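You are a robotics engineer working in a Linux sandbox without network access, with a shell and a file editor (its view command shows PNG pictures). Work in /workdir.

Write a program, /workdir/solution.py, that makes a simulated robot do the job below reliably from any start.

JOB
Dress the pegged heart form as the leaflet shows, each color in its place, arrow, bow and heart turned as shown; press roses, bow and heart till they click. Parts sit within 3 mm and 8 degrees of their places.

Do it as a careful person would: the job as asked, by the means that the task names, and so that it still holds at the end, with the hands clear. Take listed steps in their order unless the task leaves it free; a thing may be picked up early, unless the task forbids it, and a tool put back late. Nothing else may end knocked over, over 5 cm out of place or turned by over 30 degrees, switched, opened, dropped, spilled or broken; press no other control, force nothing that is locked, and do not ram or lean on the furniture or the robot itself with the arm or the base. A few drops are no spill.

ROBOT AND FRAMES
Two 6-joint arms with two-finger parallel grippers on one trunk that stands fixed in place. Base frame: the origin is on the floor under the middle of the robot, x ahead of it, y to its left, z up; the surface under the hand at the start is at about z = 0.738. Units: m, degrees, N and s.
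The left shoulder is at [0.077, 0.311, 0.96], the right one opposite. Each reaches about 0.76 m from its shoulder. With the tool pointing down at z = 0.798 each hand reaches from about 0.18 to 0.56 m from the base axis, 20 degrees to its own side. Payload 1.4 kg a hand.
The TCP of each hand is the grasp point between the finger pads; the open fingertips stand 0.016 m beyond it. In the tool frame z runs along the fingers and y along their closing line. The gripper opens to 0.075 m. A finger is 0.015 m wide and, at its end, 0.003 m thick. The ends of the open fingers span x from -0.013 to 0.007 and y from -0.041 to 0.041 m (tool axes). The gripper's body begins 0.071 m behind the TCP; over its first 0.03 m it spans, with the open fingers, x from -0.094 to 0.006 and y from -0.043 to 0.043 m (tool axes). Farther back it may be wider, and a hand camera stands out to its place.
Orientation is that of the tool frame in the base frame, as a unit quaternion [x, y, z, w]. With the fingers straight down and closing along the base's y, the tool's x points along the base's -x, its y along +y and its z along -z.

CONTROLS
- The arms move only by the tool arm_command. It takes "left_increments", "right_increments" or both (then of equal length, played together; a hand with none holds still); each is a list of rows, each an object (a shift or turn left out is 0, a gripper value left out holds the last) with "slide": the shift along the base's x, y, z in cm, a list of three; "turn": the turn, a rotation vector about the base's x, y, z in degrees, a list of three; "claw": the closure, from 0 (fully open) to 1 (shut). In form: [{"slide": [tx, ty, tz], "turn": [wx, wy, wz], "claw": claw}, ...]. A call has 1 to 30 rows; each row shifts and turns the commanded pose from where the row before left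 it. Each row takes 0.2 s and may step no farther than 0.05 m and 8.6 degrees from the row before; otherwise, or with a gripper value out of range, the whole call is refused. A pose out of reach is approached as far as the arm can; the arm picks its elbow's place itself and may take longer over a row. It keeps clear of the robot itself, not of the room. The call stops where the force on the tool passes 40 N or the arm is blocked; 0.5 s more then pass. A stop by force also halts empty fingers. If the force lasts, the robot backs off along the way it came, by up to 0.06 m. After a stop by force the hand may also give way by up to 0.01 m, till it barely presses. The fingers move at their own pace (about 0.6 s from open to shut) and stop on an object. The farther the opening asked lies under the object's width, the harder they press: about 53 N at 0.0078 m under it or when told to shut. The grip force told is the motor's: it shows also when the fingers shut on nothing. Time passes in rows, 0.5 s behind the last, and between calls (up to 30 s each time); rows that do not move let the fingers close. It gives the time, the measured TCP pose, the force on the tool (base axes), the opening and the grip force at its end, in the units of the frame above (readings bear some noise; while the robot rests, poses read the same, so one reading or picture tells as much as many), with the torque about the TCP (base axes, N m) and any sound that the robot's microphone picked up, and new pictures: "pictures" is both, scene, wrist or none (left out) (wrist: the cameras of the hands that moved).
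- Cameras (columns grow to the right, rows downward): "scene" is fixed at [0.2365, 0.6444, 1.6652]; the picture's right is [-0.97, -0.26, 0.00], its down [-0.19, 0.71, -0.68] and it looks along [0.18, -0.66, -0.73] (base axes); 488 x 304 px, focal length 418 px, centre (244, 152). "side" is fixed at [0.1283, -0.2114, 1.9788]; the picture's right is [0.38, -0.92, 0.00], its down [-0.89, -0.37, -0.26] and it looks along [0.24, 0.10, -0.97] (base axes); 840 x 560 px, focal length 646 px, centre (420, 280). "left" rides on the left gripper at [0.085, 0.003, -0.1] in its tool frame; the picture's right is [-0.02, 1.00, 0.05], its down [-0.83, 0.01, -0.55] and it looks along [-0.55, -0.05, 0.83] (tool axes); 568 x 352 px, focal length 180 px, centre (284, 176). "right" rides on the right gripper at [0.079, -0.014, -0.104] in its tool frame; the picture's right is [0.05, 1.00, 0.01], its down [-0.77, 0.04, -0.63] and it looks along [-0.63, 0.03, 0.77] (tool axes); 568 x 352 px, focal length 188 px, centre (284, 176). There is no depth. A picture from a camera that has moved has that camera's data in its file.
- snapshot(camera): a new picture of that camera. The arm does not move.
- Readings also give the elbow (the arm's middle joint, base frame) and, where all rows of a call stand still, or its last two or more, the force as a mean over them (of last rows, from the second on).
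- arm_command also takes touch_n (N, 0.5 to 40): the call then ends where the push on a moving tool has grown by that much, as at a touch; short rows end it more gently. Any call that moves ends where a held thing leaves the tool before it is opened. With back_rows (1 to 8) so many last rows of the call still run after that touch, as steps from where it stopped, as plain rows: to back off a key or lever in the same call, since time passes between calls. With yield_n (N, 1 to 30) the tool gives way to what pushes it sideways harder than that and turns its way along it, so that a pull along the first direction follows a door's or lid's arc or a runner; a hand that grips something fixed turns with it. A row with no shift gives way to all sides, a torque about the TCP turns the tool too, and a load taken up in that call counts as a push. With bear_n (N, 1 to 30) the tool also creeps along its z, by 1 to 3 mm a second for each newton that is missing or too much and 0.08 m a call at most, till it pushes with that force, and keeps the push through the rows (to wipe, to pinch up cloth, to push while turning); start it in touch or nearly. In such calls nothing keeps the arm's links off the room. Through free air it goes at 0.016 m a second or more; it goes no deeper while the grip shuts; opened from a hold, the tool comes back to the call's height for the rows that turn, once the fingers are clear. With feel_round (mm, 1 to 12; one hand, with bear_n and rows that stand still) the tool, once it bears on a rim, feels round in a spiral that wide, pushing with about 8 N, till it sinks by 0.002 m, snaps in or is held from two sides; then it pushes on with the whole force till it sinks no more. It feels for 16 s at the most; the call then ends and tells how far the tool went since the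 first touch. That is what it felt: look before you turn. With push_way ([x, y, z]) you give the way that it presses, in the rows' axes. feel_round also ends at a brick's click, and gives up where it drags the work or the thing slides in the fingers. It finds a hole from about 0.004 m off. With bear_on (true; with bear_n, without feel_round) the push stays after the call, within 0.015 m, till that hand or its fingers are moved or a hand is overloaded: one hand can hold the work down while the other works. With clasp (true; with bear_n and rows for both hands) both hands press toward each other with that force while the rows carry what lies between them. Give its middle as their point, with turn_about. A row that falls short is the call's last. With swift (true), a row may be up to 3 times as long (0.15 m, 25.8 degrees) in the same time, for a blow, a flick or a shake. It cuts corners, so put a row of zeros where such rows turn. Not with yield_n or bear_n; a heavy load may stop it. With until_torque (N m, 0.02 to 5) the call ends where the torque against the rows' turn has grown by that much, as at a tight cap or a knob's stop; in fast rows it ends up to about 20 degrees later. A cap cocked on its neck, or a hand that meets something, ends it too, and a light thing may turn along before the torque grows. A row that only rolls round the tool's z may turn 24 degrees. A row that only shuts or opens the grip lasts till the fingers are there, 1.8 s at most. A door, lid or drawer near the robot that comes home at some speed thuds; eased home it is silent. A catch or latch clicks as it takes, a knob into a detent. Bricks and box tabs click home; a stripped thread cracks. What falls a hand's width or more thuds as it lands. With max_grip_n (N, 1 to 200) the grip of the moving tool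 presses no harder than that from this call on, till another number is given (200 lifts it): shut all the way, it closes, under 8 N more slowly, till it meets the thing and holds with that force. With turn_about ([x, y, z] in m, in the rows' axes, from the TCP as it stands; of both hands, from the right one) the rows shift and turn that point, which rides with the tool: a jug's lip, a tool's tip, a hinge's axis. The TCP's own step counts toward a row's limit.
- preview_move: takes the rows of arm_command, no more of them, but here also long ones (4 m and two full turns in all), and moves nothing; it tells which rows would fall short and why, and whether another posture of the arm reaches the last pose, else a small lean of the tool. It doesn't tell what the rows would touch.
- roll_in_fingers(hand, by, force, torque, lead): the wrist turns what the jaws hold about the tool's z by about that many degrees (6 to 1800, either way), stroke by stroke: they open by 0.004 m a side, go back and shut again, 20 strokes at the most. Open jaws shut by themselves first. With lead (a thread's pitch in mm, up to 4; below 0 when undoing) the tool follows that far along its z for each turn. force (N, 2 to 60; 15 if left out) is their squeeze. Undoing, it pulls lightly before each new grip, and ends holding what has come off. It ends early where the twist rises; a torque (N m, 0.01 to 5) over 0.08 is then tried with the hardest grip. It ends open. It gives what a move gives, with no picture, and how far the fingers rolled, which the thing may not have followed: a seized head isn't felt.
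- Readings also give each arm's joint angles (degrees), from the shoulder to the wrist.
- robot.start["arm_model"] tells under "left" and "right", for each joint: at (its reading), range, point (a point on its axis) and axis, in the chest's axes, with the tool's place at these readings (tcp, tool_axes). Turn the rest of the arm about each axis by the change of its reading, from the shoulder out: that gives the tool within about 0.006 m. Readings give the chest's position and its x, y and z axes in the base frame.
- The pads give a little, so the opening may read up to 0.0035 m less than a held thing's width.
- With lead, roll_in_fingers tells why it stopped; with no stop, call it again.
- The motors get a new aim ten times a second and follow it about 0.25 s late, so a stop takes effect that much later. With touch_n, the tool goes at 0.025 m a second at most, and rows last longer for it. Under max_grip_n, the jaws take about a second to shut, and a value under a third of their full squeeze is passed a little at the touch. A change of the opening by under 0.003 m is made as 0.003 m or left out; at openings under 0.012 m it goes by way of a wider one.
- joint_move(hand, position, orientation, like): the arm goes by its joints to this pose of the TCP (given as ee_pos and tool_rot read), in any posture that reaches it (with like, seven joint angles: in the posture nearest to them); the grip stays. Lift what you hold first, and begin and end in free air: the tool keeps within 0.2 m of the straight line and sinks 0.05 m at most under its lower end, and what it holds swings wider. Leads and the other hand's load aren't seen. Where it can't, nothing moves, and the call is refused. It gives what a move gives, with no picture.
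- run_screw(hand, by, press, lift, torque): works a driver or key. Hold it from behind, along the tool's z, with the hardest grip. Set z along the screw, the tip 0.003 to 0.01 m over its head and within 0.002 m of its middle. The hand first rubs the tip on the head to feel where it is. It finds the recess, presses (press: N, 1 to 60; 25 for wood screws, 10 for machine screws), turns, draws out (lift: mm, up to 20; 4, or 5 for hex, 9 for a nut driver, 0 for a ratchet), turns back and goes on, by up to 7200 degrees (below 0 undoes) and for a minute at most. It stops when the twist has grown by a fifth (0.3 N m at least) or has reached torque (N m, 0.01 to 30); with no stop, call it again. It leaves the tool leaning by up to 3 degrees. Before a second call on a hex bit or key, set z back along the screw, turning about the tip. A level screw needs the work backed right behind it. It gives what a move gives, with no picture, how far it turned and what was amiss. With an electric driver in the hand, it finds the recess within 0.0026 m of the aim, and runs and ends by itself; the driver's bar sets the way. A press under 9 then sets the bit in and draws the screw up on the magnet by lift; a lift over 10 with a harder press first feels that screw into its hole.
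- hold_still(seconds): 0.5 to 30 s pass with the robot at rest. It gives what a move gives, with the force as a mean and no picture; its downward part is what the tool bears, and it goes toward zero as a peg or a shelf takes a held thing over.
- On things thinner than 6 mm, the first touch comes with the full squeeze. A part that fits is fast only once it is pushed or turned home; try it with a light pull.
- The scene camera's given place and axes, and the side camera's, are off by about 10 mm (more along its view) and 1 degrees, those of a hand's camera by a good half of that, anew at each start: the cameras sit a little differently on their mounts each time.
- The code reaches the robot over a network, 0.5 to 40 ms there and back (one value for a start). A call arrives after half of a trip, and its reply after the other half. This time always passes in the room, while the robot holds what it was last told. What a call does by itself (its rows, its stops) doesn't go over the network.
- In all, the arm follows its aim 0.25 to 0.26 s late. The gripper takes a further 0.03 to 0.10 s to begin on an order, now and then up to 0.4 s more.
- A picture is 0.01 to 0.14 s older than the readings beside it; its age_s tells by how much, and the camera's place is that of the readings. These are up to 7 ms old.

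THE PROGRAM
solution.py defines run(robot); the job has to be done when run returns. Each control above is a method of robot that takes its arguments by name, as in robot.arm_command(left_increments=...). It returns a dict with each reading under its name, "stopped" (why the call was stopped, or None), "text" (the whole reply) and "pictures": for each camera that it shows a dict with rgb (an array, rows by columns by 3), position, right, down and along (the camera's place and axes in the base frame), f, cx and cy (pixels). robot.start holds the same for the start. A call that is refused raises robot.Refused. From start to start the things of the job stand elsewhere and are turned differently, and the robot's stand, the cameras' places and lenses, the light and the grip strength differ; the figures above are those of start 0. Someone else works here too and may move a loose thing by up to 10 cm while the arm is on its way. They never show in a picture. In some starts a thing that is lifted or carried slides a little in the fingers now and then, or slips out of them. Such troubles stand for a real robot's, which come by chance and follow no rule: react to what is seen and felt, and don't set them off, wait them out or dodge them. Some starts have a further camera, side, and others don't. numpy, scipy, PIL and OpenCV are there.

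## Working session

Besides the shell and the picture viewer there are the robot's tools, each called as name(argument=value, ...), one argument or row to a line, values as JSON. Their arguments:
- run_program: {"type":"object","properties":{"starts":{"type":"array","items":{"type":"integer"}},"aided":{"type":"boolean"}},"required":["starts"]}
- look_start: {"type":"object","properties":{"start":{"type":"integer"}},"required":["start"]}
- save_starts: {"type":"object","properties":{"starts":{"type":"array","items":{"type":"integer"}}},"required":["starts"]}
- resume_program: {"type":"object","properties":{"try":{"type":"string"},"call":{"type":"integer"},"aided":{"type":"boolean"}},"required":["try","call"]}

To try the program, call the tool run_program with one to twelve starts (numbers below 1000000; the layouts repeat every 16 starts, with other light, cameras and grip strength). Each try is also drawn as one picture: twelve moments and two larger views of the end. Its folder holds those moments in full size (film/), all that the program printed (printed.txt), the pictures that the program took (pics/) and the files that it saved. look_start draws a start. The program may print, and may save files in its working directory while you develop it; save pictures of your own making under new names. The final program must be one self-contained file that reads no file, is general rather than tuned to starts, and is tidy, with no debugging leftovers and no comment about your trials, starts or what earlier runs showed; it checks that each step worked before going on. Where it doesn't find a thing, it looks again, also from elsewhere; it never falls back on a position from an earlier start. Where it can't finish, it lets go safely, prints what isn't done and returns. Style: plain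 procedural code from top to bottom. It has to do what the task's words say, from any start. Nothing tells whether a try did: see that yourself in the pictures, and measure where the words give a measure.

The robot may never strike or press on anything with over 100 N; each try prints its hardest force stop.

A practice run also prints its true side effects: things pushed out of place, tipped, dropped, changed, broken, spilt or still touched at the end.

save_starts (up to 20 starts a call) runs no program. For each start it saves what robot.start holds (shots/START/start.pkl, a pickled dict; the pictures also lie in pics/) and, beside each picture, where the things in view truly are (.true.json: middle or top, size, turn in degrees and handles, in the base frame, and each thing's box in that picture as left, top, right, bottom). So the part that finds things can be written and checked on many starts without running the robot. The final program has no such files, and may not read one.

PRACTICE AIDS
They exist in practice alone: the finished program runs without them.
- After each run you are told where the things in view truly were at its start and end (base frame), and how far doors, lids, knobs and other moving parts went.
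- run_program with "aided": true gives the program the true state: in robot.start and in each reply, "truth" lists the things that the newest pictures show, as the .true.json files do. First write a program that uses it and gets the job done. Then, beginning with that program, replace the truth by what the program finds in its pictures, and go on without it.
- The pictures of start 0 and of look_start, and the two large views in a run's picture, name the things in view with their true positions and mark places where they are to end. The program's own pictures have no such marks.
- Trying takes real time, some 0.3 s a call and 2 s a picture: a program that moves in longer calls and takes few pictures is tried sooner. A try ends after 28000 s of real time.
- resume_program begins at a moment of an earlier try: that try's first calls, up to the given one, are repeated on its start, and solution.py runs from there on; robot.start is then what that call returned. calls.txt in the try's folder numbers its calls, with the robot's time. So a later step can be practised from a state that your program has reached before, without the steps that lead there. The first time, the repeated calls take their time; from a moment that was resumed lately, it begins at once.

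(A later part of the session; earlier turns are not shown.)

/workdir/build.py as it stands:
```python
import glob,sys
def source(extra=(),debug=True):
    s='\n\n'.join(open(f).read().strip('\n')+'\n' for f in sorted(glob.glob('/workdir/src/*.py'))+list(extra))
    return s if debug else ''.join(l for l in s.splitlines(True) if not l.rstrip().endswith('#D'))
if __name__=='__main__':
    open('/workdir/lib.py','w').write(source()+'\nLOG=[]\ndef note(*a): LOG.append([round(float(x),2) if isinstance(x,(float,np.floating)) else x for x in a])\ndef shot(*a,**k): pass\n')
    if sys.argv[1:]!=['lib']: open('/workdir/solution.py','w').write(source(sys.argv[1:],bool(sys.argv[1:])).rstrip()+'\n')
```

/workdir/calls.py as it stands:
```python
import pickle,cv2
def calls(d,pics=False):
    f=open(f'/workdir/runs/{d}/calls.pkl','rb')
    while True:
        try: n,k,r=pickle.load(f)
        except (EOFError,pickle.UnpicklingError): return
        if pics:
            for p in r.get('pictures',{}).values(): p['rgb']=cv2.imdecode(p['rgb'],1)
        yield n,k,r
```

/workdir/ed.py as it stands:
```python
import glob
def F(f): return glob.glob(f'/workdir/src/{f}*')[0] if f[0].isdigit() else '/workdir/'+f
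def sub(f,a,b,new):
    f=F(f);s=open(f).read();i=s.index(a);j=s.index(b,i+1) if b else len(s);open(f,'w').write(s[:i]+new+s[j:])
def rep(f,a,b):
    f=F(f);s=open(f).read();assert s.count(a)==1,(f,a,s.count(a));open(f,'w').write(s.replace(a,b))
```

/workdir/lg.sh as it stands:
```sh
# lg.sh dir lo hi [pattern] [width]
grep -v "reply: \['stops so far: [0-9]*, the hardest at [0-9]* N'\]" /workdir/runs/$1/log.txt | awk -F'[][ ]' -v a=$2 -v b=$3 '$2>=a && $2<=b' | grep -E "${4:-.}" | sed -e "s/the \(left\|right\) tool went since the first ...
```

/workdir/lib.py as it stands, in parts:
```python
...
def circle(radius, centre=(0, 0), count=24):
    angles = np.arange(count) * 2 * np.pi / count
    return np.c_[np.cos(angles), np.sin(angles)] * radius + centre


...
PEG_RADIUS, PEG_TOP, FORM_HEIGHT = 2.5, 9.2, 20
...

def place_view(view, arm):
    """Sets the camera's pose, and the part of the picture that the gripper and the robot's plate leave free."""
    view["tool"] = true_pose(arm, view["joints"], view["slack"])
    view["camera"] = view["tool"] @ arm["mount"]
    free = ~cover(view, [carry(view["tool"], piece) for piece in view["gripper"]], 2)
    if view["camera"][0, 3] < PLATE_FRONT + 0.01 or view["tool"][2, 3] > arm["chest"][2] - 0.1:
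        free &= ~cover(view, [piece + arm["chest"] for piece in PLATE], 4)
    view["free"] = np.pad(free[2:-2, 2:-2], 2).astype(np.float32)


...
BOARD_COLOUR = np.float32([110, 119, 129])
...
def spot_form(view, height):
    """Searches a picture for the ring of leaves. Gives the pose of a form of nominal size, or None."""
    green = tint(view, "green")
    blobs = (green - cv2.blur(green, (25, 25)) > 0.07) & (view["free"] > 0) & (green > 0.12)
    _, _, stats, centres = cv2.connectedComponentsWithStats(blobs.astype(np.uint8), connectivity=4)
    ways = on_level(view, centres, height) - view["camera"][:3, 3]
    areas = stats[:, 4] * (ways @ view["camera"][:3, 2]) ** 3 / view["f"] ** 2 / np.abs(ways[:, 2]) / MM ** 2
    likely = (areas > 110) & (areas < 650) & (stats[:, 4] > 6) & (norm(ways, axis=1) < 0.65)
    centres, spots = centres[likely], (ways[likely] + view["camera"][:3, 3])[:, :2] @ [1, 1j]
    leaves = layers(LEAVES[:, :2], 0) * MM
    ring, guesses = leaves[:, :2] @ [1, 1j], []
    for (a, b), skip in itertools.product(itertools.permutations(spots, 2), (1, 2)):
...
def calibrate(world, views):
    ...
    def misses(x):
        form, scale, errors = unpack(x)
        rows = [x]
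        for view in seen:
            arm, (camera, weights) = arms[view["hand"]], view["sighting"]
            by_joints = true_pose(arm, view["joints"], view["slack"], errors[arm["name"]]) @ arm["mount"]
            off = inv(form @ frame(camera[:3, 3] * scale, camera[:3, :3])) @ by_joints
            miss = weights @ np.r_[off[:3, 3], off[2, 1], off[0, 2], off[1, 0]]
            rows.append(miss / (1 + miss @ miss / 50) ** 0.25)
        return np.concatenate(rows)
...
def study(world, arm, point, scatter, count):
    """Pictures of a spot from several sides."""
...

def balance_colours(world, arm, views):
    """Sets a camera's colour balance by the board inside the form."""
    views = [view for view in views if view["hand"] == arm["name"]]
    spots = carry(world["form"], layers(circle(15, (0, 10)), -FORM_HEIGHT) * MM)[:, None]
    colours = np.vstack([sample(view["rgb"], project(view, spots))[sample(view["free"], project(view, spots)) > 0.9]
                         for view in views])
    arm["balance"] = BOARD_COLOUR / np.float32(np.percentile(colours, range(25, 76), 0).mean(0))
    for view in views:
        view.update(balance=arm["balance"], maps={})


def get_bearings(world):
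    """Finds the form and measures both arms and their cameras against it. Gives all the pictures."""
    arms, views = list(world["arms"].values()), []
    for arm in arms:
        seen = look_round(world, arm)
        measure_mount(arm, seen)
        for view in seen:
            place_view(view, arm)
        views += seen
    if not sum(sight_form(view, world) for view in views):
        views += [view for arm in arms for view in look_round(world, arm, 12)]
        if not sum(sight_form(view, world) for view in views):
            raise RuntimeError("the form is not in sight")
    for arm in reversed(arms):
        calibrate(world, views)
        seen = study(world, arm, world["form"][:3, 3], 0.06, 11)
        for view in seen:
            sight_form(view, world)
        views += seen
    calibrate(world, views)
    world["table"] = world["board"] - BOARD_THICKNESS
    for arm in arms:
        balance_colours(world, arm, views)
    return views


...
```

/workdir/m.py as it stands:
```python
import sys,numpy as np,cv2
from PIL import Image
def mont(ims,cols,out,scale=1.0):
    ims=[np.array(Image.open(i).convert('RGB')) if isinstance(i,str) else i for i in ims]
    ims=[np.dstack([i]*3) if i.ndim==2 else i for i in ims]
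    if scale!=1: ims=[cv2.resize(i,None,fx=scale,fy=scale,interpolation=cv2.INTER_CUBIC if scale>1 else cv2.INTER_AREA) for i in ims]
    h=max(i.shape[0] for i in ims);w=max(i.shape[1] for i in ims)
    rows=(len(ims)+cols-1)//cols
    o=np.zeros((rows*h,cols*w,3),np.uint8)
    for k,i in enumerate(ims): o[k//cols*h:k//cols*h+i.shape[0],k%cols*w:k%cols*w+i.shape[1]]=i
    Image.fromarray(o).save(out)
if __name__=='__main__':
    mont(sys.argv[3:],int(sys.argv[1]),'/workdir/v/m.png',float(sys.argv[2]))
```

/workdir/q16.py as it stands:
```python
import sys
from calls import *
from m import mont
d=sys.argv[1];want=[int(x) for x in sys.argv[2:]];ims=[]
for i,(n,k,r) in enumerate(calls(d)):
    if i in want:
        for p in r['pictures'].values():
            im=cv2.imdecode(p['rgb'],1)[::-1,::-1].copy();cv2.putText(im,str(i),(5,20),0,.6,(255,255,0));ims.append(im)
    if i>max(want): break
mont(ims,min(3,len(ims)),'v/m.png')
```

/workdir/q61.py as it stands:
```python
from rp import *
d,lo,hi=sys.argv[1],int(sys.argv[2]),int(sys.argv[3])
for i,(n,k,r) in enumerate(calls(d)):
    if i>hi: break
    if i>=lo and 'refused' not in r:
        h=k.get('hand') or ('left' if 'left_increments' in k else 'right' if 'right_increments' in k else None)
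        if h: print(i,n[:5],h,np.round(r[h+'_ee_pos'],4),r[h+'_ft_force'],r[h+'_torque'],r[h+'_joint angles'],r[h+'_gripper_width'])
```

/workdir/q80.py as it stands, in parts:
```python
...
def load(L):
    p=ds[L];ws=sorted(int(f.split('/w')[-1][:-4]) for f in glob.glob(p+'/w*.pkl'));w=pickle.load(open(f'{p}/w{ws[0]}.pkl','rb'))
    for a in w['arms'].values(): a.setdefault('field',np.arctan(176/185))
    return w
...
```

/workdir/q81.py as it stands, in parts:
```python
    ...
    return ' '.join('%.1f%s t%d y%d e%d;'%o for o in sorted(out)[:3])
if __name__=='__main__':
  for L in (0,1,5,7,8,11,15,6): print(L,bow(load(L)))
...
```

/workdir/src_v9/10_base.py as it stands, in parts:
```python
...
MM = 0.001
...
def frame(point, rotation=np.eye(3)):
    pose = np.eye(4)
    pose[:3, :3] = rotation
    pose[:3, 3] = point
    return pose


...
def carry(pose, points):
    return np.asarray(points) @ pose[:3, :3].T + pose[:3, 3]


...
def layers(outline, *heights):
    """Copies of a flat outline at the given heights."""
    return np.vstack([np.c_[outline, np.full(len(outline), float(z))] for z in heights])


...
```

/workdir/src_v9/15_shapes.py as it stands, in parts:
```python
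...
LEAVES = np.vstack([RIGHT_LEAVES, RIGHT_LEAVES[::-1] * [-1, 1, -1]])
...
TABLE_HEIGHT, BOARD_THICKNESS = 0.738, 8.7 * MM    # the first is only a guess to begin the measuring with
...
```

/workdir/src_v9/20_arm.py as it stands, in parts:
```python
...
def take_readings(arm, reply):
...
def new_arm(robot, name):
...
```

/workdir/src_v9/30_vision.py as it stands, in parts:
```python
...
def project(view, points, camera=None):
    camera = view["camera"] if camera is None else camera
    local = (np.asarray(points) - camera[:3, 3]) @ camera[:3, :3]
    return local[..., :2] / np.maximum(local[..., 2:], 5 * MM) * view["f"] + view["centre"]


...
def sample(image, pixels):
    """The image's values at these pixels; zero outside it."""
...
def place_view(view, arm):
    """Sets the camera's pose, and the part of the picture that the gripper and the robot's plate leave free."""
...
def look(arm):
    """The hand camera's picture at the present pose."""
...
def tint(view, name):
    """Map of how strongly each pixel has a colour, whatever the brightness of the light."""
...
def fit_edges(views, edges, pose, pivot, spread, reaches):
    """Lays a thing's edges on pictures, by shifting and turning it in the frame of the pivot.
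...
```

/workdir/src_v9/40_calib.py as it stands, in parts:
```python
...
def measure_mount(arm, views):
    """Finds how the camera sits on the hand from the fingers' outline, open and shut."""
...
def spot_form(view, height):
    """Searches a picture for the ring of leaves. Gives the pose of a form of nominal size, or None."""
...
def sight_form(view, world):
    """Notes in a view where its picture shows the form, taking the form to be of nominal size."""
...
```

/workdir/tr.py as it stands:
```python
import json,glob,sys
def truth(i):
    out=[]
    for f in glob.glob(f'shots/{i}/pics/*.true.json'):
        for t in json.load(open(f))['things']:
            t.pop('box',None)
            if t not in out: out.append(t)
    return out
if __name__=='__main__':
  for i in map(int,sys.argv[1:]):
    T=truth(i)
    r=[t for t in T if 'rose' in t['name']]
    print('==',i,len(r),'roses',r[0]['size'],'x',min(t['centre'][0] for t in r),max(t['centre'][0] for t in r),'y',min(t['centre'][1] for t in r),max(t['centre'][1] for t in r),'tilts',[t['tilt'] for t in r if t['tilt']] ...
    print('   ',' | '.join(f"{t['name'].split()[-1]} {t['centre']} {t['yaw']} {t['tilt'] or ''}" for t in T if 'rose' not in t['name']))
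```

```bash
cd /workdir && cat rp.py W.py q60.py | head -90
```

```text
from W import *
from calls import calls
import re
def replay(d,lo=0,hi=10**9,only=None):
    "yields i, world (last saved), call args, reply, view"
    ws=sorted(int(f.split('/w')[-1][:-4]) for f in glob.glob(f'/workdir/runs/{d}/w*.pkl'));w=None
    first=int(re.match(r'\[(\d+)',open(f'/workdir/runs/{d}/log.txt').readline()).group(1));off=first if first>50 and 'found arrow' not in open(f'/workdir/runs/{d}/log.txt').readline() else 0
    for i,(n,k,r) in enumerate(calls(d)):
        i+=off
        if i>hi: return
        v=None
        if w is not None and 'text' in r:
            for h,a in w['arms'].items():
                if h+'_increments' in k or k.get('hand')==h:
                    want=i>=lo and h in r['pictures'] and (only is None or i in only)
                    if want: r['pictures'][h]['rgb']=cv2.imdecode(r['pictures'][h]['rgb'],1)
                    take_readings(a,r)
                    if want: v=look(a)
            if i>=lo: yield i,w,k,r,v
        if i in ws and (i>=max([x for x in ws if x<lo],default=0)): w=pickle.load(open(f'/workdir/runs/{d}/w{i}.pkl','rb'))
def log(d): return [(int(m.group(1)),m.group(2)) for m in (re.match(r'\[(\d+) \d+\] (.*)',l) for l in open(f'/workdir/runs/{d}/log.txt')) if m]
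from lib import *
import pickle,time,sys,glob
from tr import truth
from m import mont
np.set_printoptions(precision=2,suppress=True,linewidth=200)
src=open('dev.py').read();exec(src[src.index('def describe'):src.index('_shots=')]);exec(src[src.index('def show'):src.index('def true_tilt')])
import lib;lib.show=show;lib.true_tilt=lambda *a:0;lib.describe=describe
def W(i,gt=True):
    w=pickle.load(open(f'/workdir/runs/{"015" if i<8 else "016"}_start{i}/w0.pkl','rb'))
    if gt: w['truth']=truth_parts(w,truth(i))
    return w
def WB(i):
    w=W(i)
    for a in w['arms'].values(): balance_colours(w,a,w['views'])
    return w
COL=dict(red=(255,0,0),pink=(0,-130,200),pale=(255,255,0),teal=(0,255,255),socket=(0,255,0),ground=(70,90,70),board=(-30,-50,50))
def classes(v): return np.uint8(np.clip(sum(material(v,k)[...,None]*c for k,c in COL.items()),0,255))
def WB(i):
    w=W(i)
    for a in w['arms'].values(): balance_colours(w,a,w['views'])
    for v in w['views']: place_view(v,w['arms'][v['hand']])
    return w
def WP(i):
    w=WB(i);w.update({k:v for k,v in pickle.load(open(f'worlds/{i}.pkl','rb')).items() if k not in('views','arms','truth')});return w
def WW(i):
    w=pickle.load(open(f'/workdir/worlds/{i}.pkl','rb'));w['chance']=np.random.default_rng(1)
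    middle = w["leaflet"] @ frame([0, 0, 0], spin(0, -LEAFLET_LEAN)) @ frame([0, 0.09, LEAFLET_HEIGHT / 2])
    w["furniture"] = [block(middle, [LEAFLET_WIDTH / 2 + 0.015, 0.1, LEAFLET_HEIGHT / 2])]
    w['first form']=w['form']
    for a in w['arms'].values(): a['failures']=[]
    return w
from q56 import *
from tr import truth
for d in sys.argv[1:]:
    w,V=survey_views(d);old=w['parts'];L=w['leaflet'];w['parts']=[];map_room(w,V);find_parts(w,V)
    out=[]
    for p in old:
        q=min([q for q in w['parts'] if q['name']==p['name']],key=lambda q:norm(q['pose'][:3,3]-p['pose'][:3,3]),default=None)
        if q is None or norm(q['pose'][:3,3]-p['pose'][:3,3])>.005 or abs(lean(q['pose'])-lean(p['pose']))>.1: out.append((p['name'],p['pose'][:2,3]*100,round(lean(p['pose'])/DEG),q and q['pose'][:2,3]*100,q and round(lean(q['pose'])/DEG)))
    print(d,len(old),len(w['parts']),round(norm(L[:3,3]-w['leaflet'][:3,3])/MM),[round(lean(q['pose'])/DEG) for q in w['parts'] if lean(q['pose'])>.2],out,flush=True)
```

```bash
cd /workdir && cat > q89.py <<'E'
from rp import *
class R: pass
def first_views(d,count=20):
    V=[];arms=None
    for i,(n,k,r) in enumerate(calls(d)):
        if 'refused' in r: continue
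        for p in r['pictures'].values(): p['rgb']=cv2.imdecode(p['rgb'],1)
        if arms is None:
            rb=R();rb.start=r;arms={h:new_arm(rb,h) for h in('left','right')};continue
        for h,a in arms.items():
            if h+'_increments' in k or k.get('hand')==h:
                take_readings(a,r)
                if h in r['pictures']: V.append(look(a))
        if len(V)==count: break
    for h,a in arms.items():
        s=[v for v in V if v['hand']==h];measure_mount(a,s[:10])
        for v in s: place_view(v,a)
    return dict(arms=arms,form=frame([0,0,TABLE_HEIGHT+.028])),V
def probe(v,w):
    g=spot_form(v,w['form'][2,3])
    if g is None: return '-'
    _,_,f,t=fit_edges([v],form_outline,g,v['camera'],np.repeat([0.03,0.1],3),(4,2,1.5))
    return f'{f}/{t}'+('*' if f>=max(60,.6*t) else '')
if __name__=='__main__':
  for d in sys.argv[1:]:
    w,V=first_views(d);p=[probe(v,w) for v in V]
    print(d,'L',int(d.split('start')[1])%16,sum('*' in x for x in p),' '.join(p),flush=True)
E
python3 q89.py 035_start3037 034_start2013 033_start2013 031_start1613 030_start333 035_start3033 034_start2012 035_start3000 035_start3026 035_start3002 && cat > t2.py <<'E'
from q89 import *
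w,V=first_views('035_start3037');mont([cv2.resize(v['rgb'][::-1,::-1].copy(),None,fx=.75,fy=.75) for v in V[3:5]+V[10:20]],4,'v/m.png')
E
rm -f v/m.png; python3 t2.py
```

```text
035_start3037 L 13 0 - - - - - - - - - - - - - - - - - - - -
034_start2013 L 13 4 - - - - - - - - - - 176/176* 248/249* 249/249* 177/177* - - - - - -
033_start2013 L 13 4 - - - - - - - - - - 178/178* 247/247* 251/251* 177/177* - - - - - -
031_start1613 L 13 3 - - - - - - - - - - 145/145* 208/209* 182/182* - - - - - - -
030_start333 L 13 6 - - - - - 202/228* 249/271* - - - 167/167* 237/237* 230/230* 153/153* - - - - - -
035_start3033 L 9 2 - - - - - - 253/288* - - - - - - - - - - - 120/130* -
034_start2012 L 12 8 - - - - - - - - - - 287/288* 281/282* 278/278* 287/287* - - 146/146* 201/201* 243/243* 190/190*
035_start3000 L 8 10 - 272/282* 225/232* - 279/283* 263/266* 280/284* 271/275* 195/197* - - - - - - 256/261* - 235/239* 214/223* -
035_start3026 L 2 9 - - - - - - 240/270* - - - 284/288* 266/268* 279/279* 287/288* - - 176/176* 254/255* 266/268* 207/207*
035_start3002 L 10 15 - - 272/285* 269/282* 223/235* 254/262* 275/283* 173/180* - - 136/140* 286/288* 286/288* 285/286* 226/228* 136/136* 192/192* 216/216* 188/188* -
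```

View /workdir/v/m.png

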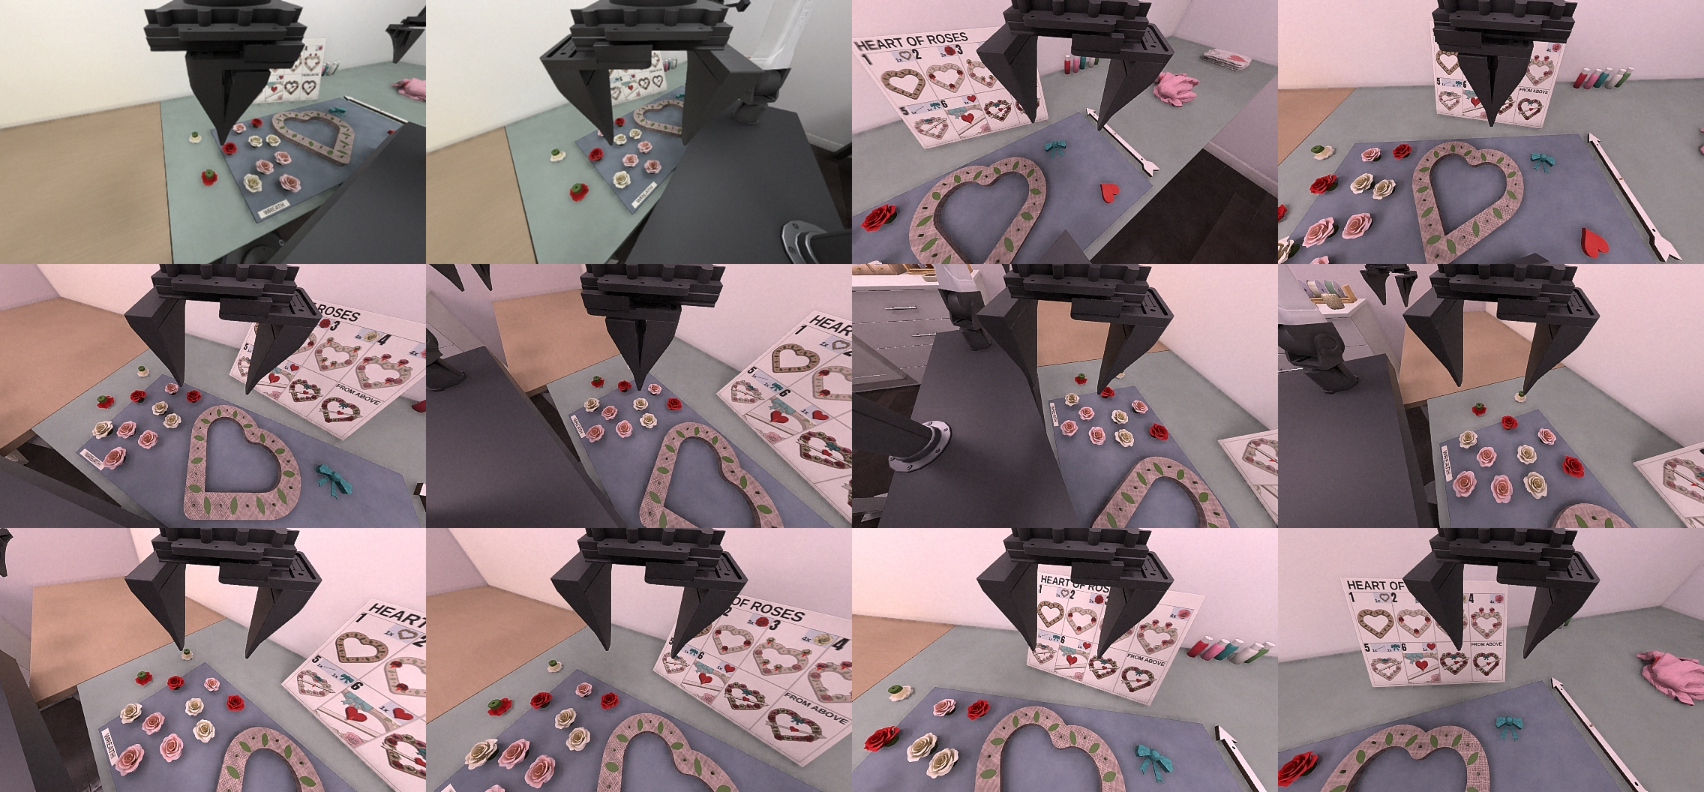

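```bash
cd /workdir && cat > q90.py <<'E'
from q89 import *
def leafstats(w,V,form,scale):
    out=[]
    for v in V:
        px=project(v,carry(form,layers(LEAVES[:,:2],0)*scale*MM));ok=sample(v['free'],px[:,None])[:,0]>.9
        if ok.sum()>7: out+=list(sample(cv2.dilate(tint(v,'green'),np.ones((1,1))),px[ok][:,None])[:,0])
    return np.percentile(out,[20,50]) if out else np.zeros(2)
for d in sys.argv[1:]:
    w,V=first_views(d,42 if '3037' not in d else 122);V=V[:20]+V[-22:]
    ws=sorted(int(f.split('/w')[-1][:-4]) for f in glob.glob(f'runs/{d}/w*.pkl'));W_=pickle.load(open(f'runs/{d}/w{ws[0]}.pkl','rb'))
    s=f"{d[9:]:>5} L{int(d.split('start')[1])%16:<2}"
    for h,a in w['arms'].items():
        S=[v for v in V if v['hand']==h]
        n0=[sight_form(dict(v),w) for v in S]
        grey=np.median([np.log(v['rgb'][v['free']>0][::37][:2000]+1.).astype(float) for v in S[:10] if (v['free']>0).sum()>74000],axis=(0,1))
        px=np.vstack([np.log(v['rgb'][v['free']>0][::37]+1.) for v in S[:10]]);cast=np.exp(np.median(px-px.mean(1,keepdims=True),0))
        S2=[dict(v,balance=np.float32(1/cast),maps={}) for v in S]
        n1=[sight_form(dict(v),w) for v in S2]
        A=W_['arms'][h];b=A['balance']/A['balance'][1]
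        S3=[dict(v) for v in S2];[place_view(v,A) for v in S3];S4=[dict(v) for v in S];[place_view(v,A) for v in S4]
        s+=f" | {h[0]} {sum(n0[:10])}+{sum(n0[10:]):<2}>{sum(n1[:10])}+{sum(n1[10:]):<2} board{b[[0,2]]} grey{(cast[1]/cast)[[0,2]]} leaf{leafstats(w,S4,W_['form'],W_['scale'])[1]:.2f}>{leafstats(w,S3,W_['form'],W_['scale'])[1]:.2f}"
    print(s,flush=True)
E
(cd runs; ls -d 035* > ../l1; ls -d 034* > ../l2); (timeout 560 python3 q90.py $(cat l1) > o1.txt & timeout 560 python3 q90.py $(cat l2) > o2.txt; wait); cat o1.txt o2.txt
```

```text
 1610 L10 | l 5+11>3+11 board[1.02 1.04] grey[1.01 1.08] leaf0.23>0.21 | r 5+10>8+10 board[0.89 1.03] grey[0.95 1.04] leaf0.19>0.22
 3000 L8  | l 7+11>8+11 board[0.99 0.92] grey[0.98 0.95] leaf0.23>0.25 | r 3+11>5+11 board[0.98 0.92] grey[0.96 0.94] leaf0.16>0.19
 3002 L10 | l 6+11>5+11 board[1.   1.09] grey[1.   1.12] leaf0.23>0.20 | r 9+11>9+11 board[1.08 0.92] grey[1.06 0.95] leaf0.27>0.25
 3018 L10 | l 6+11>6+11 board[1.   1.06] grey[0.97 1.09] leaf0.27>0.27 | r 7+10>7+11 board[0.89 0.95] grey[0.89 0.95] leaf0.19>0.27
 3024 L0  | l 0+11>0+11 board[0.96 1.01] grey[0.95 1.05] leaf0.16>0.17 | r 5+5 >9+10 board[0.92 0.99] grey[0.91 1.  ] leaf0.19>0.23
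 3026 L2  | l 1+11>0+11 board[1.03 1.07] grey[0.99 1.13] leaf0.22>0.20 | r 8+11>8+11 board[1.09 1.03] grey[1.08 1.05] leaf0.30>0.24
 3027 L3  | l 4+11>5+11 board[1.   0.94] grey[0.99 0.98] leaf0.22>0.23 | r 8+11>8+11 board[0.9  1.04] grey[0.9  1.05] leaf0.19>0.23
 3028 L4  | l 6+11>6+11 board[1.   1.13] grey[0.99 1.17] leaf0.32>0.28 | r 2+6 >7+10 board[0.89 1.05] grey[0.9  1.06] leaf0.18>0.23
 3029 L5  | l 4+11>5+11 board[1.01 0.93] grey[0.99 0.95] leaf0.23>0.25 | r 8+11>8+11 board[1.02 1.03] grey[1.02 1.05] leaf0.28>0.26
 3031 L7  | l 0+11>1+11 board[0.99 0.89] grey[0.95 0.93] leaf0.19>0.23 | r 4+8 >10+11 board[0.93 0.88] grey[0.92 0.88] leaf0.16>0.24
 3033 L9  | l 1+11>0+11 board[1.01 1.02] grey[0.99 1.08] leaf0.23>0.22 | r 1+8 >4+11 board[0.93 0.93] grey[0.93 0.95] leaf0.19>0.25
 3037 L13 | l 0+7 >0+7  board[0.99 1.01] grey[0.97 1.06] leaf0.16>0.16 | r 0+2 >6+11 board[0.86 0.92] grey[0.86 0.95] leaf0.13>0.22
 1610 L10 | l 5+11>4+11 board[1.01 1.04] grey[1.01 1.08] leaf0.23>0.21 | r 5+10>8+10 board[0.89 1.03] grey[0.94 1.04] leaf0.19>0.21
 2003 L3  | l 1+9 >4+11 board[0.92 0.99] grey[0.9  1.03] leaf0.18>0.22 | r 7+11>7+11 board[1.01 1.1 ] grey[1.01 1.12] leaf0.26>0.22
 2010 L10 | l 0+11>4+11 board[0.93 0.93] grey[0.93 0.96] leaf0.17>0.22 | r 1+6 >6+10 board[0.9  0.95] grey[0.9  0.97] leaf0.17>0.23
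 2011 L11 | l 4+11>3+11 board[1.03 1.03] grey[1.01 1.07] leaf0.25>0.22 | r 8+11>8+11 board[1.1  1.09] grey[1.08 1.11] leaf0.32>0.25
 2012 L12 | l 0+3 >0+8  board[0.94 0.99] grey[0.91 1.04] leaf0.11>0.14 | r 8+11>8+11 board[0.92 0.99] grey[0.93 1.02] leaf0.21>0.24
 2013 L13 | l 0+10>0+10 board[0.98 0.93] grey[0.97 1.03] leaf0.17>0.18 | r 4+11>4+11 board[1.02 0.91] grey[1.01 0.96] leaf0.25>0.26
 3007 L15 | l 1+11>1+11 board[0.98 1.06] grey[0.95 1.11] leaf0.21>0.21 | r 9+11>9+11 board[0.95 1.  ] grey[0.94 1.03] leaf0.23>0.26
 3009 L1  | l 0+11>0+9  board[1.   1.08] grey[1.   1.12] leaf0.21>0.18 | r 10+11>10+11 board[0.93 0.94] grey[0.93 0.97] leaf0.23>0.27
 3014 L6  | l 0+6 >0+11 board[0.94 0.91] grey[0.94 0.95] leaf0.14>0.19 | r 8+11>8+11 board[1.01 1.  ] grey[1.01 1.01] leaf0.23>0.23
 3016 L8  | l 5+11>8+11 board[0.93 0.95] grey[0.93 0.98] leaf0.18>0.22 | r 5+11>5+11 board[0.99 0.91] grey[0.98 0.94] leaf0.23>0.26
 3020 L12 | l 0+11>0+11 board[0.96 0.97] grey[0.98 1.02] leaf0.19>0.19 | r 9+11>9+11 board[0.94 0.89] grey[0.94 0.92] leaf0.21>0.26
 3022 L14 | l 5+11>5+11 board[0.99 1.  ] grey[0.99 1.03] leaf0.24>0.24 | r 8+11>8+11 board[1.05 0.96] grey[1.05 0.97] leaf0.26>0.24
```

```bash
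cd /workdir && cat > e53.py <<'E'
from ed import *
sub('45','def balance_colours','def get_bearings','''def balance_roughly(arm, views):
    """Sets a camera's colour balance by taking the room to be a warm grey on the whole."""
    colours = np.log(np.vstack([view["rgb"][view["free"] > 0][::37] for view in views]) + 1.0)
    arm["balance"] = np.float32([1.01, 1, 0.97] / np.exp(np.median(colours - colours.mean(1, keepdims=True), 0)))
    for view in views:
        view.update(balance=arm["balance"], maps={})


def balance_colours(world, arm, views):
    """Sets a camera's colour balance by the board inside the form."""
    views = [view for view in views if view["hand"] == arm["name"]]
    spots = carry(world["form"], layers(circle(15, (0, 10)), -FORM_HEIGHT) * MM)[:, None]
    colours = np.vstack([sample(view["rgb"], project(view, spots))[sample(view["free"], project(view, spots)) > 0.9]
                         for view in views])
    arm["balance"] = BOARD_COLOUR / np.float32(np.percentile(colours, range(25, 76), 0).mean(0))
    for view in views:
        view.update(balance=arm["balance"], maps={})


''')
rep('45','''            place_view(view, arm)
        views += seen
    if not sum''','''            place_view(view, arm)
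        balance_roughly(arm, seen)
        views += seen
    if not sum''')
rep('45','''        for view in seen:
            sight_form(view, world)
        views += seen
''','''        if sum(sight_form(view, world) for view in seen) < 7:
            seen += study(world, arm, world["form"][:3, 3], 0.04, 11)
            if not sum(sight_form(view, world) for view in seen):
                raise RuntimeError("the " + arm["name"] + " camera does not show the form")
        views += seen
''')
E
python3 e53.py; python3 build.py lib; cat > q91.py <<'E'
from q89 import *
import lib,inspect
src=inspect.getsource(lib.spot_form)
for d in sys.argv[1:]:
    w,V=first_views(d,42 if '3037' not in d else 122);V=V[:20]+V[-22:]
    s=f"{d[9:]:>5} L{int(d.split('start')[1])%16:<2}"
    for h,a in w['arms'].items():
        S=[v for v in V if v['hand']==h];balance_roughly(a,S[:10]);S=[dict(v,balance=a['balance'],maps={}) for v in S];s+=' |'
        for t in ('0.12','0.09','0.06'):
            exec(src.replace('green > 0.12','green > '+t),lib.__dict__)
            n=[sight_form(dict(v),w) for v in S];s+=f' {sum(n[:10]):2}+{sum(n[10:]):<2}'
    print(s,flush=True)
E
(timeout 560 python3 q91.py $(cat l1) > o1.txt & timeout 560 python3 q91.py $(cat l2) > o2.txt; wait); cat o1.txt o2.txt
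```

```text
 1610 L10 |  3+11  6+11  6+11 |  8+10  8+10  8+11
 3000 L8  |  8+11  8+11  8+11 |  5+11  7+11  8+11
 3002 L10 |  5+11  6+11  6+11 |  9+11  9+11  9+11
 3018 L10 |  6+11  6+11  6+11 |  7+11  7+11  7+11
 3024 L0  |  0+11  1+11  3+11 |  9+11  9+11  9+11
 3026 L2  |  0+11  1+11  2+11 |  8+11  8+11  8+11
 3027 L3  |  5+11  6+11  6+11 |  8+11  8+11  8+11
 3028 L4  |  6+11  6+11  6+11 |  7+10  7+11  7+11
 3029 L5  |  5+11  5+11  5+11 |  8+11  8+11  8+11
 3031 L7  |  1+11  3+11  3+11 | 10+11 10+11 10+11
 3033 L9  |  0+11  2+11  3+11 |  4+11  4+11  4+11
 3037 L13 |  1+9   1+11  3+11 |  6+11  6+11  6+11
 1610 L10 |  4+11  5+11  6+11 |  8+10  8+10  8+11
 2003 L3  |  4+11  5+11  6+11 |  7+11  7+11  7+11
 2010 L10 |  4+11  6+11  6+11 |  6+10  6+10  6+11
 2011 L11 |  3+11  5+11  6+11 |  8+11  8+11  8+11
 2012 L12 |  0+8   0+11  0+11 |  8+11  9+11  9+11
 2013 L13 |  0+10  1+11  2+11 |  4+11  4+11  4+11
 3007 L15 |  1+11  3+11  4+11 |  9+11  9+11  9+11
 3009 L1  |  0+9   0+11  3+11 | 10+11 10+11 10+11
 3014 L6  |  1+11  4+11  6+11 |  8+11  8+11  8+11
 3016 L8  |  8+11  8+11  8+11 |  5+11  6+11  6+11
 3020 L12 |  0+11  6+11  6+11 |  9+11  9+11  9+11
 3022 L14 |  5+11  6+11  6+11 |  8+11  8+11  8+11
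```

```bash
cd /workdir && ./lg.sh 035_start3000 176 200 "" 210 | head -24; python3 q61.py 035_start3000 178 190 | cut -c1-170; ./lg.sh 035_start3000 255 272 "" 210 | grep -v "found\|rose \[(\|pinkness\|mounted" | tail -14
```

```text
[176 367] mounted red rose 1 [0.] 0.9176
[176 367] ===== cream rose [30.9 16.31] R tilt40>40 roll-5>-0 =3.9
[181 382] sight [1.95 3.19 0.6 ] 1.2392 [-0.32 -0.26 2.92 4.05] 0.5648
[182 384] sight [-0.37 1.6 1.25] 1.0603 [-1.24 2.15 1.07 -0.16] 0.5824
[182 384] over [ 5.49 0.03 -1.37] 14.9743
[183 386] steered 1 [0. 0.04 0. 0.15 0.04 0. ]
[184 388] sight [ 1.06 -0.38 0.06] 1.1052 [-0.86 -2.35 0.49 1.14] 0.5439
[184 388] down [-0.63 -1.12 -4.07 -0.71 0.16 -1.05]
[187 392] steered 3 [0. 0.42 0. 0.06 0.01 0. ]
[188 394] grip [-0.8 0.85 -1.32] 0.8245 [ 1.91 0.55 -1.81 0. -0.13 0. ] 0.2967 slide 1.314 0.0429 
[191 400] grip [ 0.3 -0.47 0.46] 1.3325 [ 2.27 0.1 -0.71 -0. -0.21 -0. ] 0.5165 slide 0.3385 0.0429 
[191 400] form [10.7 10.09 -5.52 -0.48 0.07 0.75] 0.9933
[192 402] reply: ['the force on the tool passed its limit at 40 N (the readings are from after the stop)
[193 403] MISHAP the force on the tool passed its limit at 40 N (the readings are from after the stop)
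[196 411] grip [ 0.29 -0.09 0.46] 1.3465 [ 1.63 0.15 -0.46 0. -0.2 -0. ] 0.6044 slide 0.3433 0.0429 
[199 416] set down [-1.31 0.98 -2.08 0.06 -0.02 0.11] [-0.2 -1. 3.3]
178 arm_c left [0.24 0.5  0.98] [0.2, 0.4, -0.4] [0.03, 0.02, 0.05] [-45.6, 12.3, 0.0, 91.1, 80.3, 92.9, 3.7] 0.0748
179 joint right [ 0.26 -0.51  0.99] [-0.5, -0.8, 0.1] [-0.01, 0.02, 0.0] [-46.2, 8.9, 0.0, 92.8, 73.1, 88.7, 1.2] 0.0747
180 arm_c right [0.29 0.19 0.85] [-0.9, 0.0, 1.8] [-0.01, 0.02, -0.06] [64.6, 37.0, 0.0, 96.0, 2.1, 91.1, 5.9] 0.0747
181 arm_c right [0.29 0.19 0.85] [0.7, 1.6, 0.0] [-0.05, 0.05, -0.05] [64.4, 36.8, 0.0, 96.1, 2.0, 90.9, 5.3] 0.0747
182 arm_c right [0.29 0.18 0.83] [-1.0, -0.5, -1.1] [0.02, -0.02, 0.01] [63.7, 38.6, 0.0, 98.4, -2.3, 87.7, 1.2] 0.0747
183 arm_c right [0.29 0.19 0.83] [-0.1, -0.9, -0.3] [-0.05, 0.01, -0.05] [63.7, 38.6, 0.0, 98.4, -3.5, 87.8, 1.2] 0.0747
184 arm_c right [0.29 0.18 0.8 ] [-0.4, -1.4, -0.3] [0.0, 0.0, -0.01] [63.8, 42.1, 0.0, 99.2, -6.4, 87.7, 1.3] 0.0747
185 arm_c right [0.29 0.19 0.8 ] [-1.2, -1.0, 0.1] [-0.03, 0.0, -0.02] [63.9, 42.0, 0.0, 99.1, -6.4, 87.8, 1.2] 0.0747
186 arm_c right [0.29 0.19 0.8 ] [-0.4, -0.4, -1.0] [0.02, 0.03, -0.02] [63.9, 41.8, 0.0, 99.1, -6.4, 87.8, 1.2] 0.0747
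187 arm_c right [0.29 0.19 0.81] [0.0, -0.5, -0.8] [-0.01, 0.0, 0.01] [64.0, 41.3, 0.0, 99.1, -6.3, 87.8, 1.2] 0.0747
188 arm_c right [0.29 0.19 0.81] [-0.5, -0.7, -0.7] [-0.02, 0.01, 0.01] [63.9, 41.4, 0.0, 99.1, -6.4, 87.8, 1.2] 0.0429
189 arm_c right [0.29 0.19 0.84] [0.1, 0.8, -0.7] [0.03, -0.02, 0.04] [63.9, 37.2, 0.0, 97.0, -0.1, 87.8, 1.4] 0.0429
190 joint right [0.29 0.19 0.84] [0.4, -0.3, 0.7] [0.03, 0.02, -0.02] [63.9, 37.3, 0.0, 97.1, -0.1, 87.7, 1.4] 0.0429
[259 526] down [-2.15 -2.59 -2.92 -0.74 0.35 -0.04]
[260 528] steered 1 [0. 0.26 0. 0.29 0.27 0. ]
[261 529] grip [0.15 1.01 0.66] 0.7244 [-2.51 1.48 -0.89 -0. 0. 0. ] 0.1505 slide 3.1357 0.0433 
[264 536] grip [ 0.16 -0.02 0.38] 1.3231 [ 5.24 0.08 -1.57 -0. -0.25 0. ] 0.5 slide 0.6798 0.0433 
[264 536] form [ 9.14 7.87 -2.56 -0.14 -0.26 0.1 ] 0.9459
[265 538] grip [-0.02 -0.74 -0.25] 1.3616 [ 4.37 -0.03 -2.91 -0. -0.05 0. ] 0.4839 slide 1.8646 0.0433 
[265 538] form [ 3.01 -3.52 -6.31 -0.66 0.13 -0.42] 0.892
[265 538] before [ 1.28 1.22 8.52 0.55 -0.05 0.5 ]
[266 539] steered 1 [0. 0.41 0. 0.04 0.7 0. ]
[267 541] dab [-0.7 -0.06] [-1.86 -0.59 -0.4 ] 1.5
[268 544] dab [-0.1 -0.01] [-0.19 0.5 1.44] 0.7
[269 546] dab [ 0.55 -0.55] [ 4.13 0.91 -0.41] 1.6
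[270 548] reply: ['heard: snap']
[272 552] ===== cream rose [43.86 26.42] L tilt20>20 roll-8>4 =0.6
```

```bash
cd /workdir && python3 -c "
from ed import *
rep('40','(green > 0.12)','(green > 0.06)')" ; python3 build.py lib; python3 q61.py 035_start3000 191 194 | cut -c1-170; python3 q61.py 035_start3000 264 271 | cut -c1-170;  python3 q61.py 034_start3016 181 186 | cut -c1-170; ./lg.sh 034_start3016 180 190 "form\|before" 200; cat > t3.py <<'E'
from rp import *
d,lo,hi=sys.argv[1],int(sys.argv[2]),int(sys.argv[3])
for i,(n,k,r) in enumerate(calls(d)):
    if i>hi: break
    if i>=lo:
        for key in k:
            if 'incre' in key: print(i,[np.round(x.get('slide',0),2).tolist() for x in k[key]][-12:])
        print(r['text'][:300].split('\n')[0])
E
python3 t3.py 035_start3000 191 192; rm -f v/m.png; python3 q16.py 035_start3000 191 192 264 265
```

```text
191 arm_c right [0.64 0.02 0.88] [-5.9, -3.5, -0.6] [-0.02, 0.0, 0.02] [28.2, 66.8, 0.0, 33.0, 33.7, 87.5, 0.6] 0.0429
192 arm_c right [0.64 0.02 0.82] [0.5, 0.7, 0.3] [-0.04, 0.01, 0.01] [28.5, 78.7, 0.0, 20.8, 37.8, 87.4, 0.6] 0.0429
193 joint right [0.64 0.02 0.82] [-1.1, 0.3, 0.0] [-0.02, 0.01, 0.0] [28.4, 78.7, 0.0, 20.8, 37.8, 87.4, 0.6] 0.0429
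194 arm_c right [0.62 0.01 0.84] [-1.3, 0.2, 0.1] [0.05, -0.03, -0.01] [28.2, 76.7, 0.0, 20.4, 44.0, 87.4, 0.6] 0.0429
264 arm_c right [0.63 0.02 0.87] [-3.7, -3.6, -1.2] [-0.03, -0.06, 0.01] [32.7, 66.7, 0.0, 37.8, 29.9, 110.2, 25.9] 0.0433
265 arm_c right [0.64 0.03 0.84] [3.3, 2.1, -0.3] [-0.02, 0.04, 0.01] [33.3, 74.3, 0.0, 28.5, 30.9, 110.5, 26.1] 0.0433
266 arm_c right [0.64 0.03 0.84] [-3.7, -1.6, -0.4] [0.01, -0.08, -0.01] [33.2, 74.3, 0.0, 29.3, 30.1, 110.5, 26.1] 0.0433
267 arm_c right [0.64 0.03 0.83] [-3.6, -3.5, 1.5] [0.0, 0.05, -0.01] [33.3, 74.3, 0.0, 30.1, 30.2, 110.5, 26.1] 0.0433
268 arm_c right [0.64 0.03 0.84] [0.2, -0.8, 0.7] [0.03, 0.04, 0.01] [33.3, 74.3, 0.0, 29.9, 29.8, 110.6, 26.1] 0.0433
269 arm_c right [0.65 0.03 0.83] [-2.8, -2.2, 1.6] [-0.01, 0.02, 0.03] [33.3, 75.9, 0.0, 27.5, 30.1, 111.2, 26.1] 0.0433
270 arm_c right [0.64 0.03 0.82] [0.9, 1.8, 5.1] [0.03, 0.12, 0.09] [33.4, 77.3, 0.0, 26.6, 30.4, 111.0, 26.2] 0.0433
271 arm_c right [0.64 0.03 0.81] [-1.7, -1.5, 0.5] [-0.01, 0.01, 0.02] [33.4, 78.3, 0.0, 26.3, 32.0, 111.0, 26.2] 0.0665
181 joint right [0.29 0.18 0.84] [0.3, -0.1, -0.5] [0.03, 0.02, 0.01] [64.3, 37.1, 0.0, 98.0, -1.0, 90.6, 5.2] 0.0435
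182 arm_c right [0.63 0.01 0.86] [-1.8, -2.2, -1.3] [0.0, -0.03, -0.05] [27.5, 67.0, 0.0, 37.0, 31.0, 86.4, 0.1] 0.0435
183 arm_c right [0.64 0.03 0.84] [1.7, 1.1, -0.4] [0.02, 0.02, 0.02] [28.7, 78.1, 0.0, 21.0, 35.1, 86.5, -0.1] 0.0435
184 arm_c right [0.65 0.03 0.84] [-0.9, -0.9, -0.9] [0.03, -0.07, 0.03] [28.7, 77.9, 0.0, 21.2, 33.0, 86.6, -0.1] 0.0435
185 arm_c right [0.65 0.03 0.84] [-4.4, -1.4, -1.2] [0.01, -0.06, 0.03] [28.7, 78.3, 0.0, 20.9, 33.5, 87.3, -0.1] 0.0435
186 arm_c right [0.65 0.03 0.83] [-1.7, -0.3, -0.8] [0.03, -0.01, -0.02] [28.7, 78.2, 0.0, 22.3, 32.7, 87.3, -0.1] 0.0435
191 [[3.97, -1.21, -0.03], [3.95, -1.54, -0.03], [3.9, -1.87, -0.03], [3.82, -2.2, -0.03], [3.71, -2.53, -0.04], [3.57, -2.86, -0.04], [3.09, -3.34, -0.04], [0.53, 0.38, 0.24], [-0.01, 0.07, -1.08], [0.0, 0.0, 0.0], [0.0, 0.0, 0.0], [-0.27, 0.15, -1.35]]
t: 400.2
192 [[-0.09, 0.02, -0.92], [0.12, 0.22, -0.62], [0.12, 0.21, -0.62], [0.12, 0.21, -0.62], [-1.1, -0.48, -3.58], [0.48, 0.4, -0.3], [-0.04, 0.11, -0.64], [0.0, 0.0, 0.0], [0.33, -0.24, 1.77]]
t: 402.4
```

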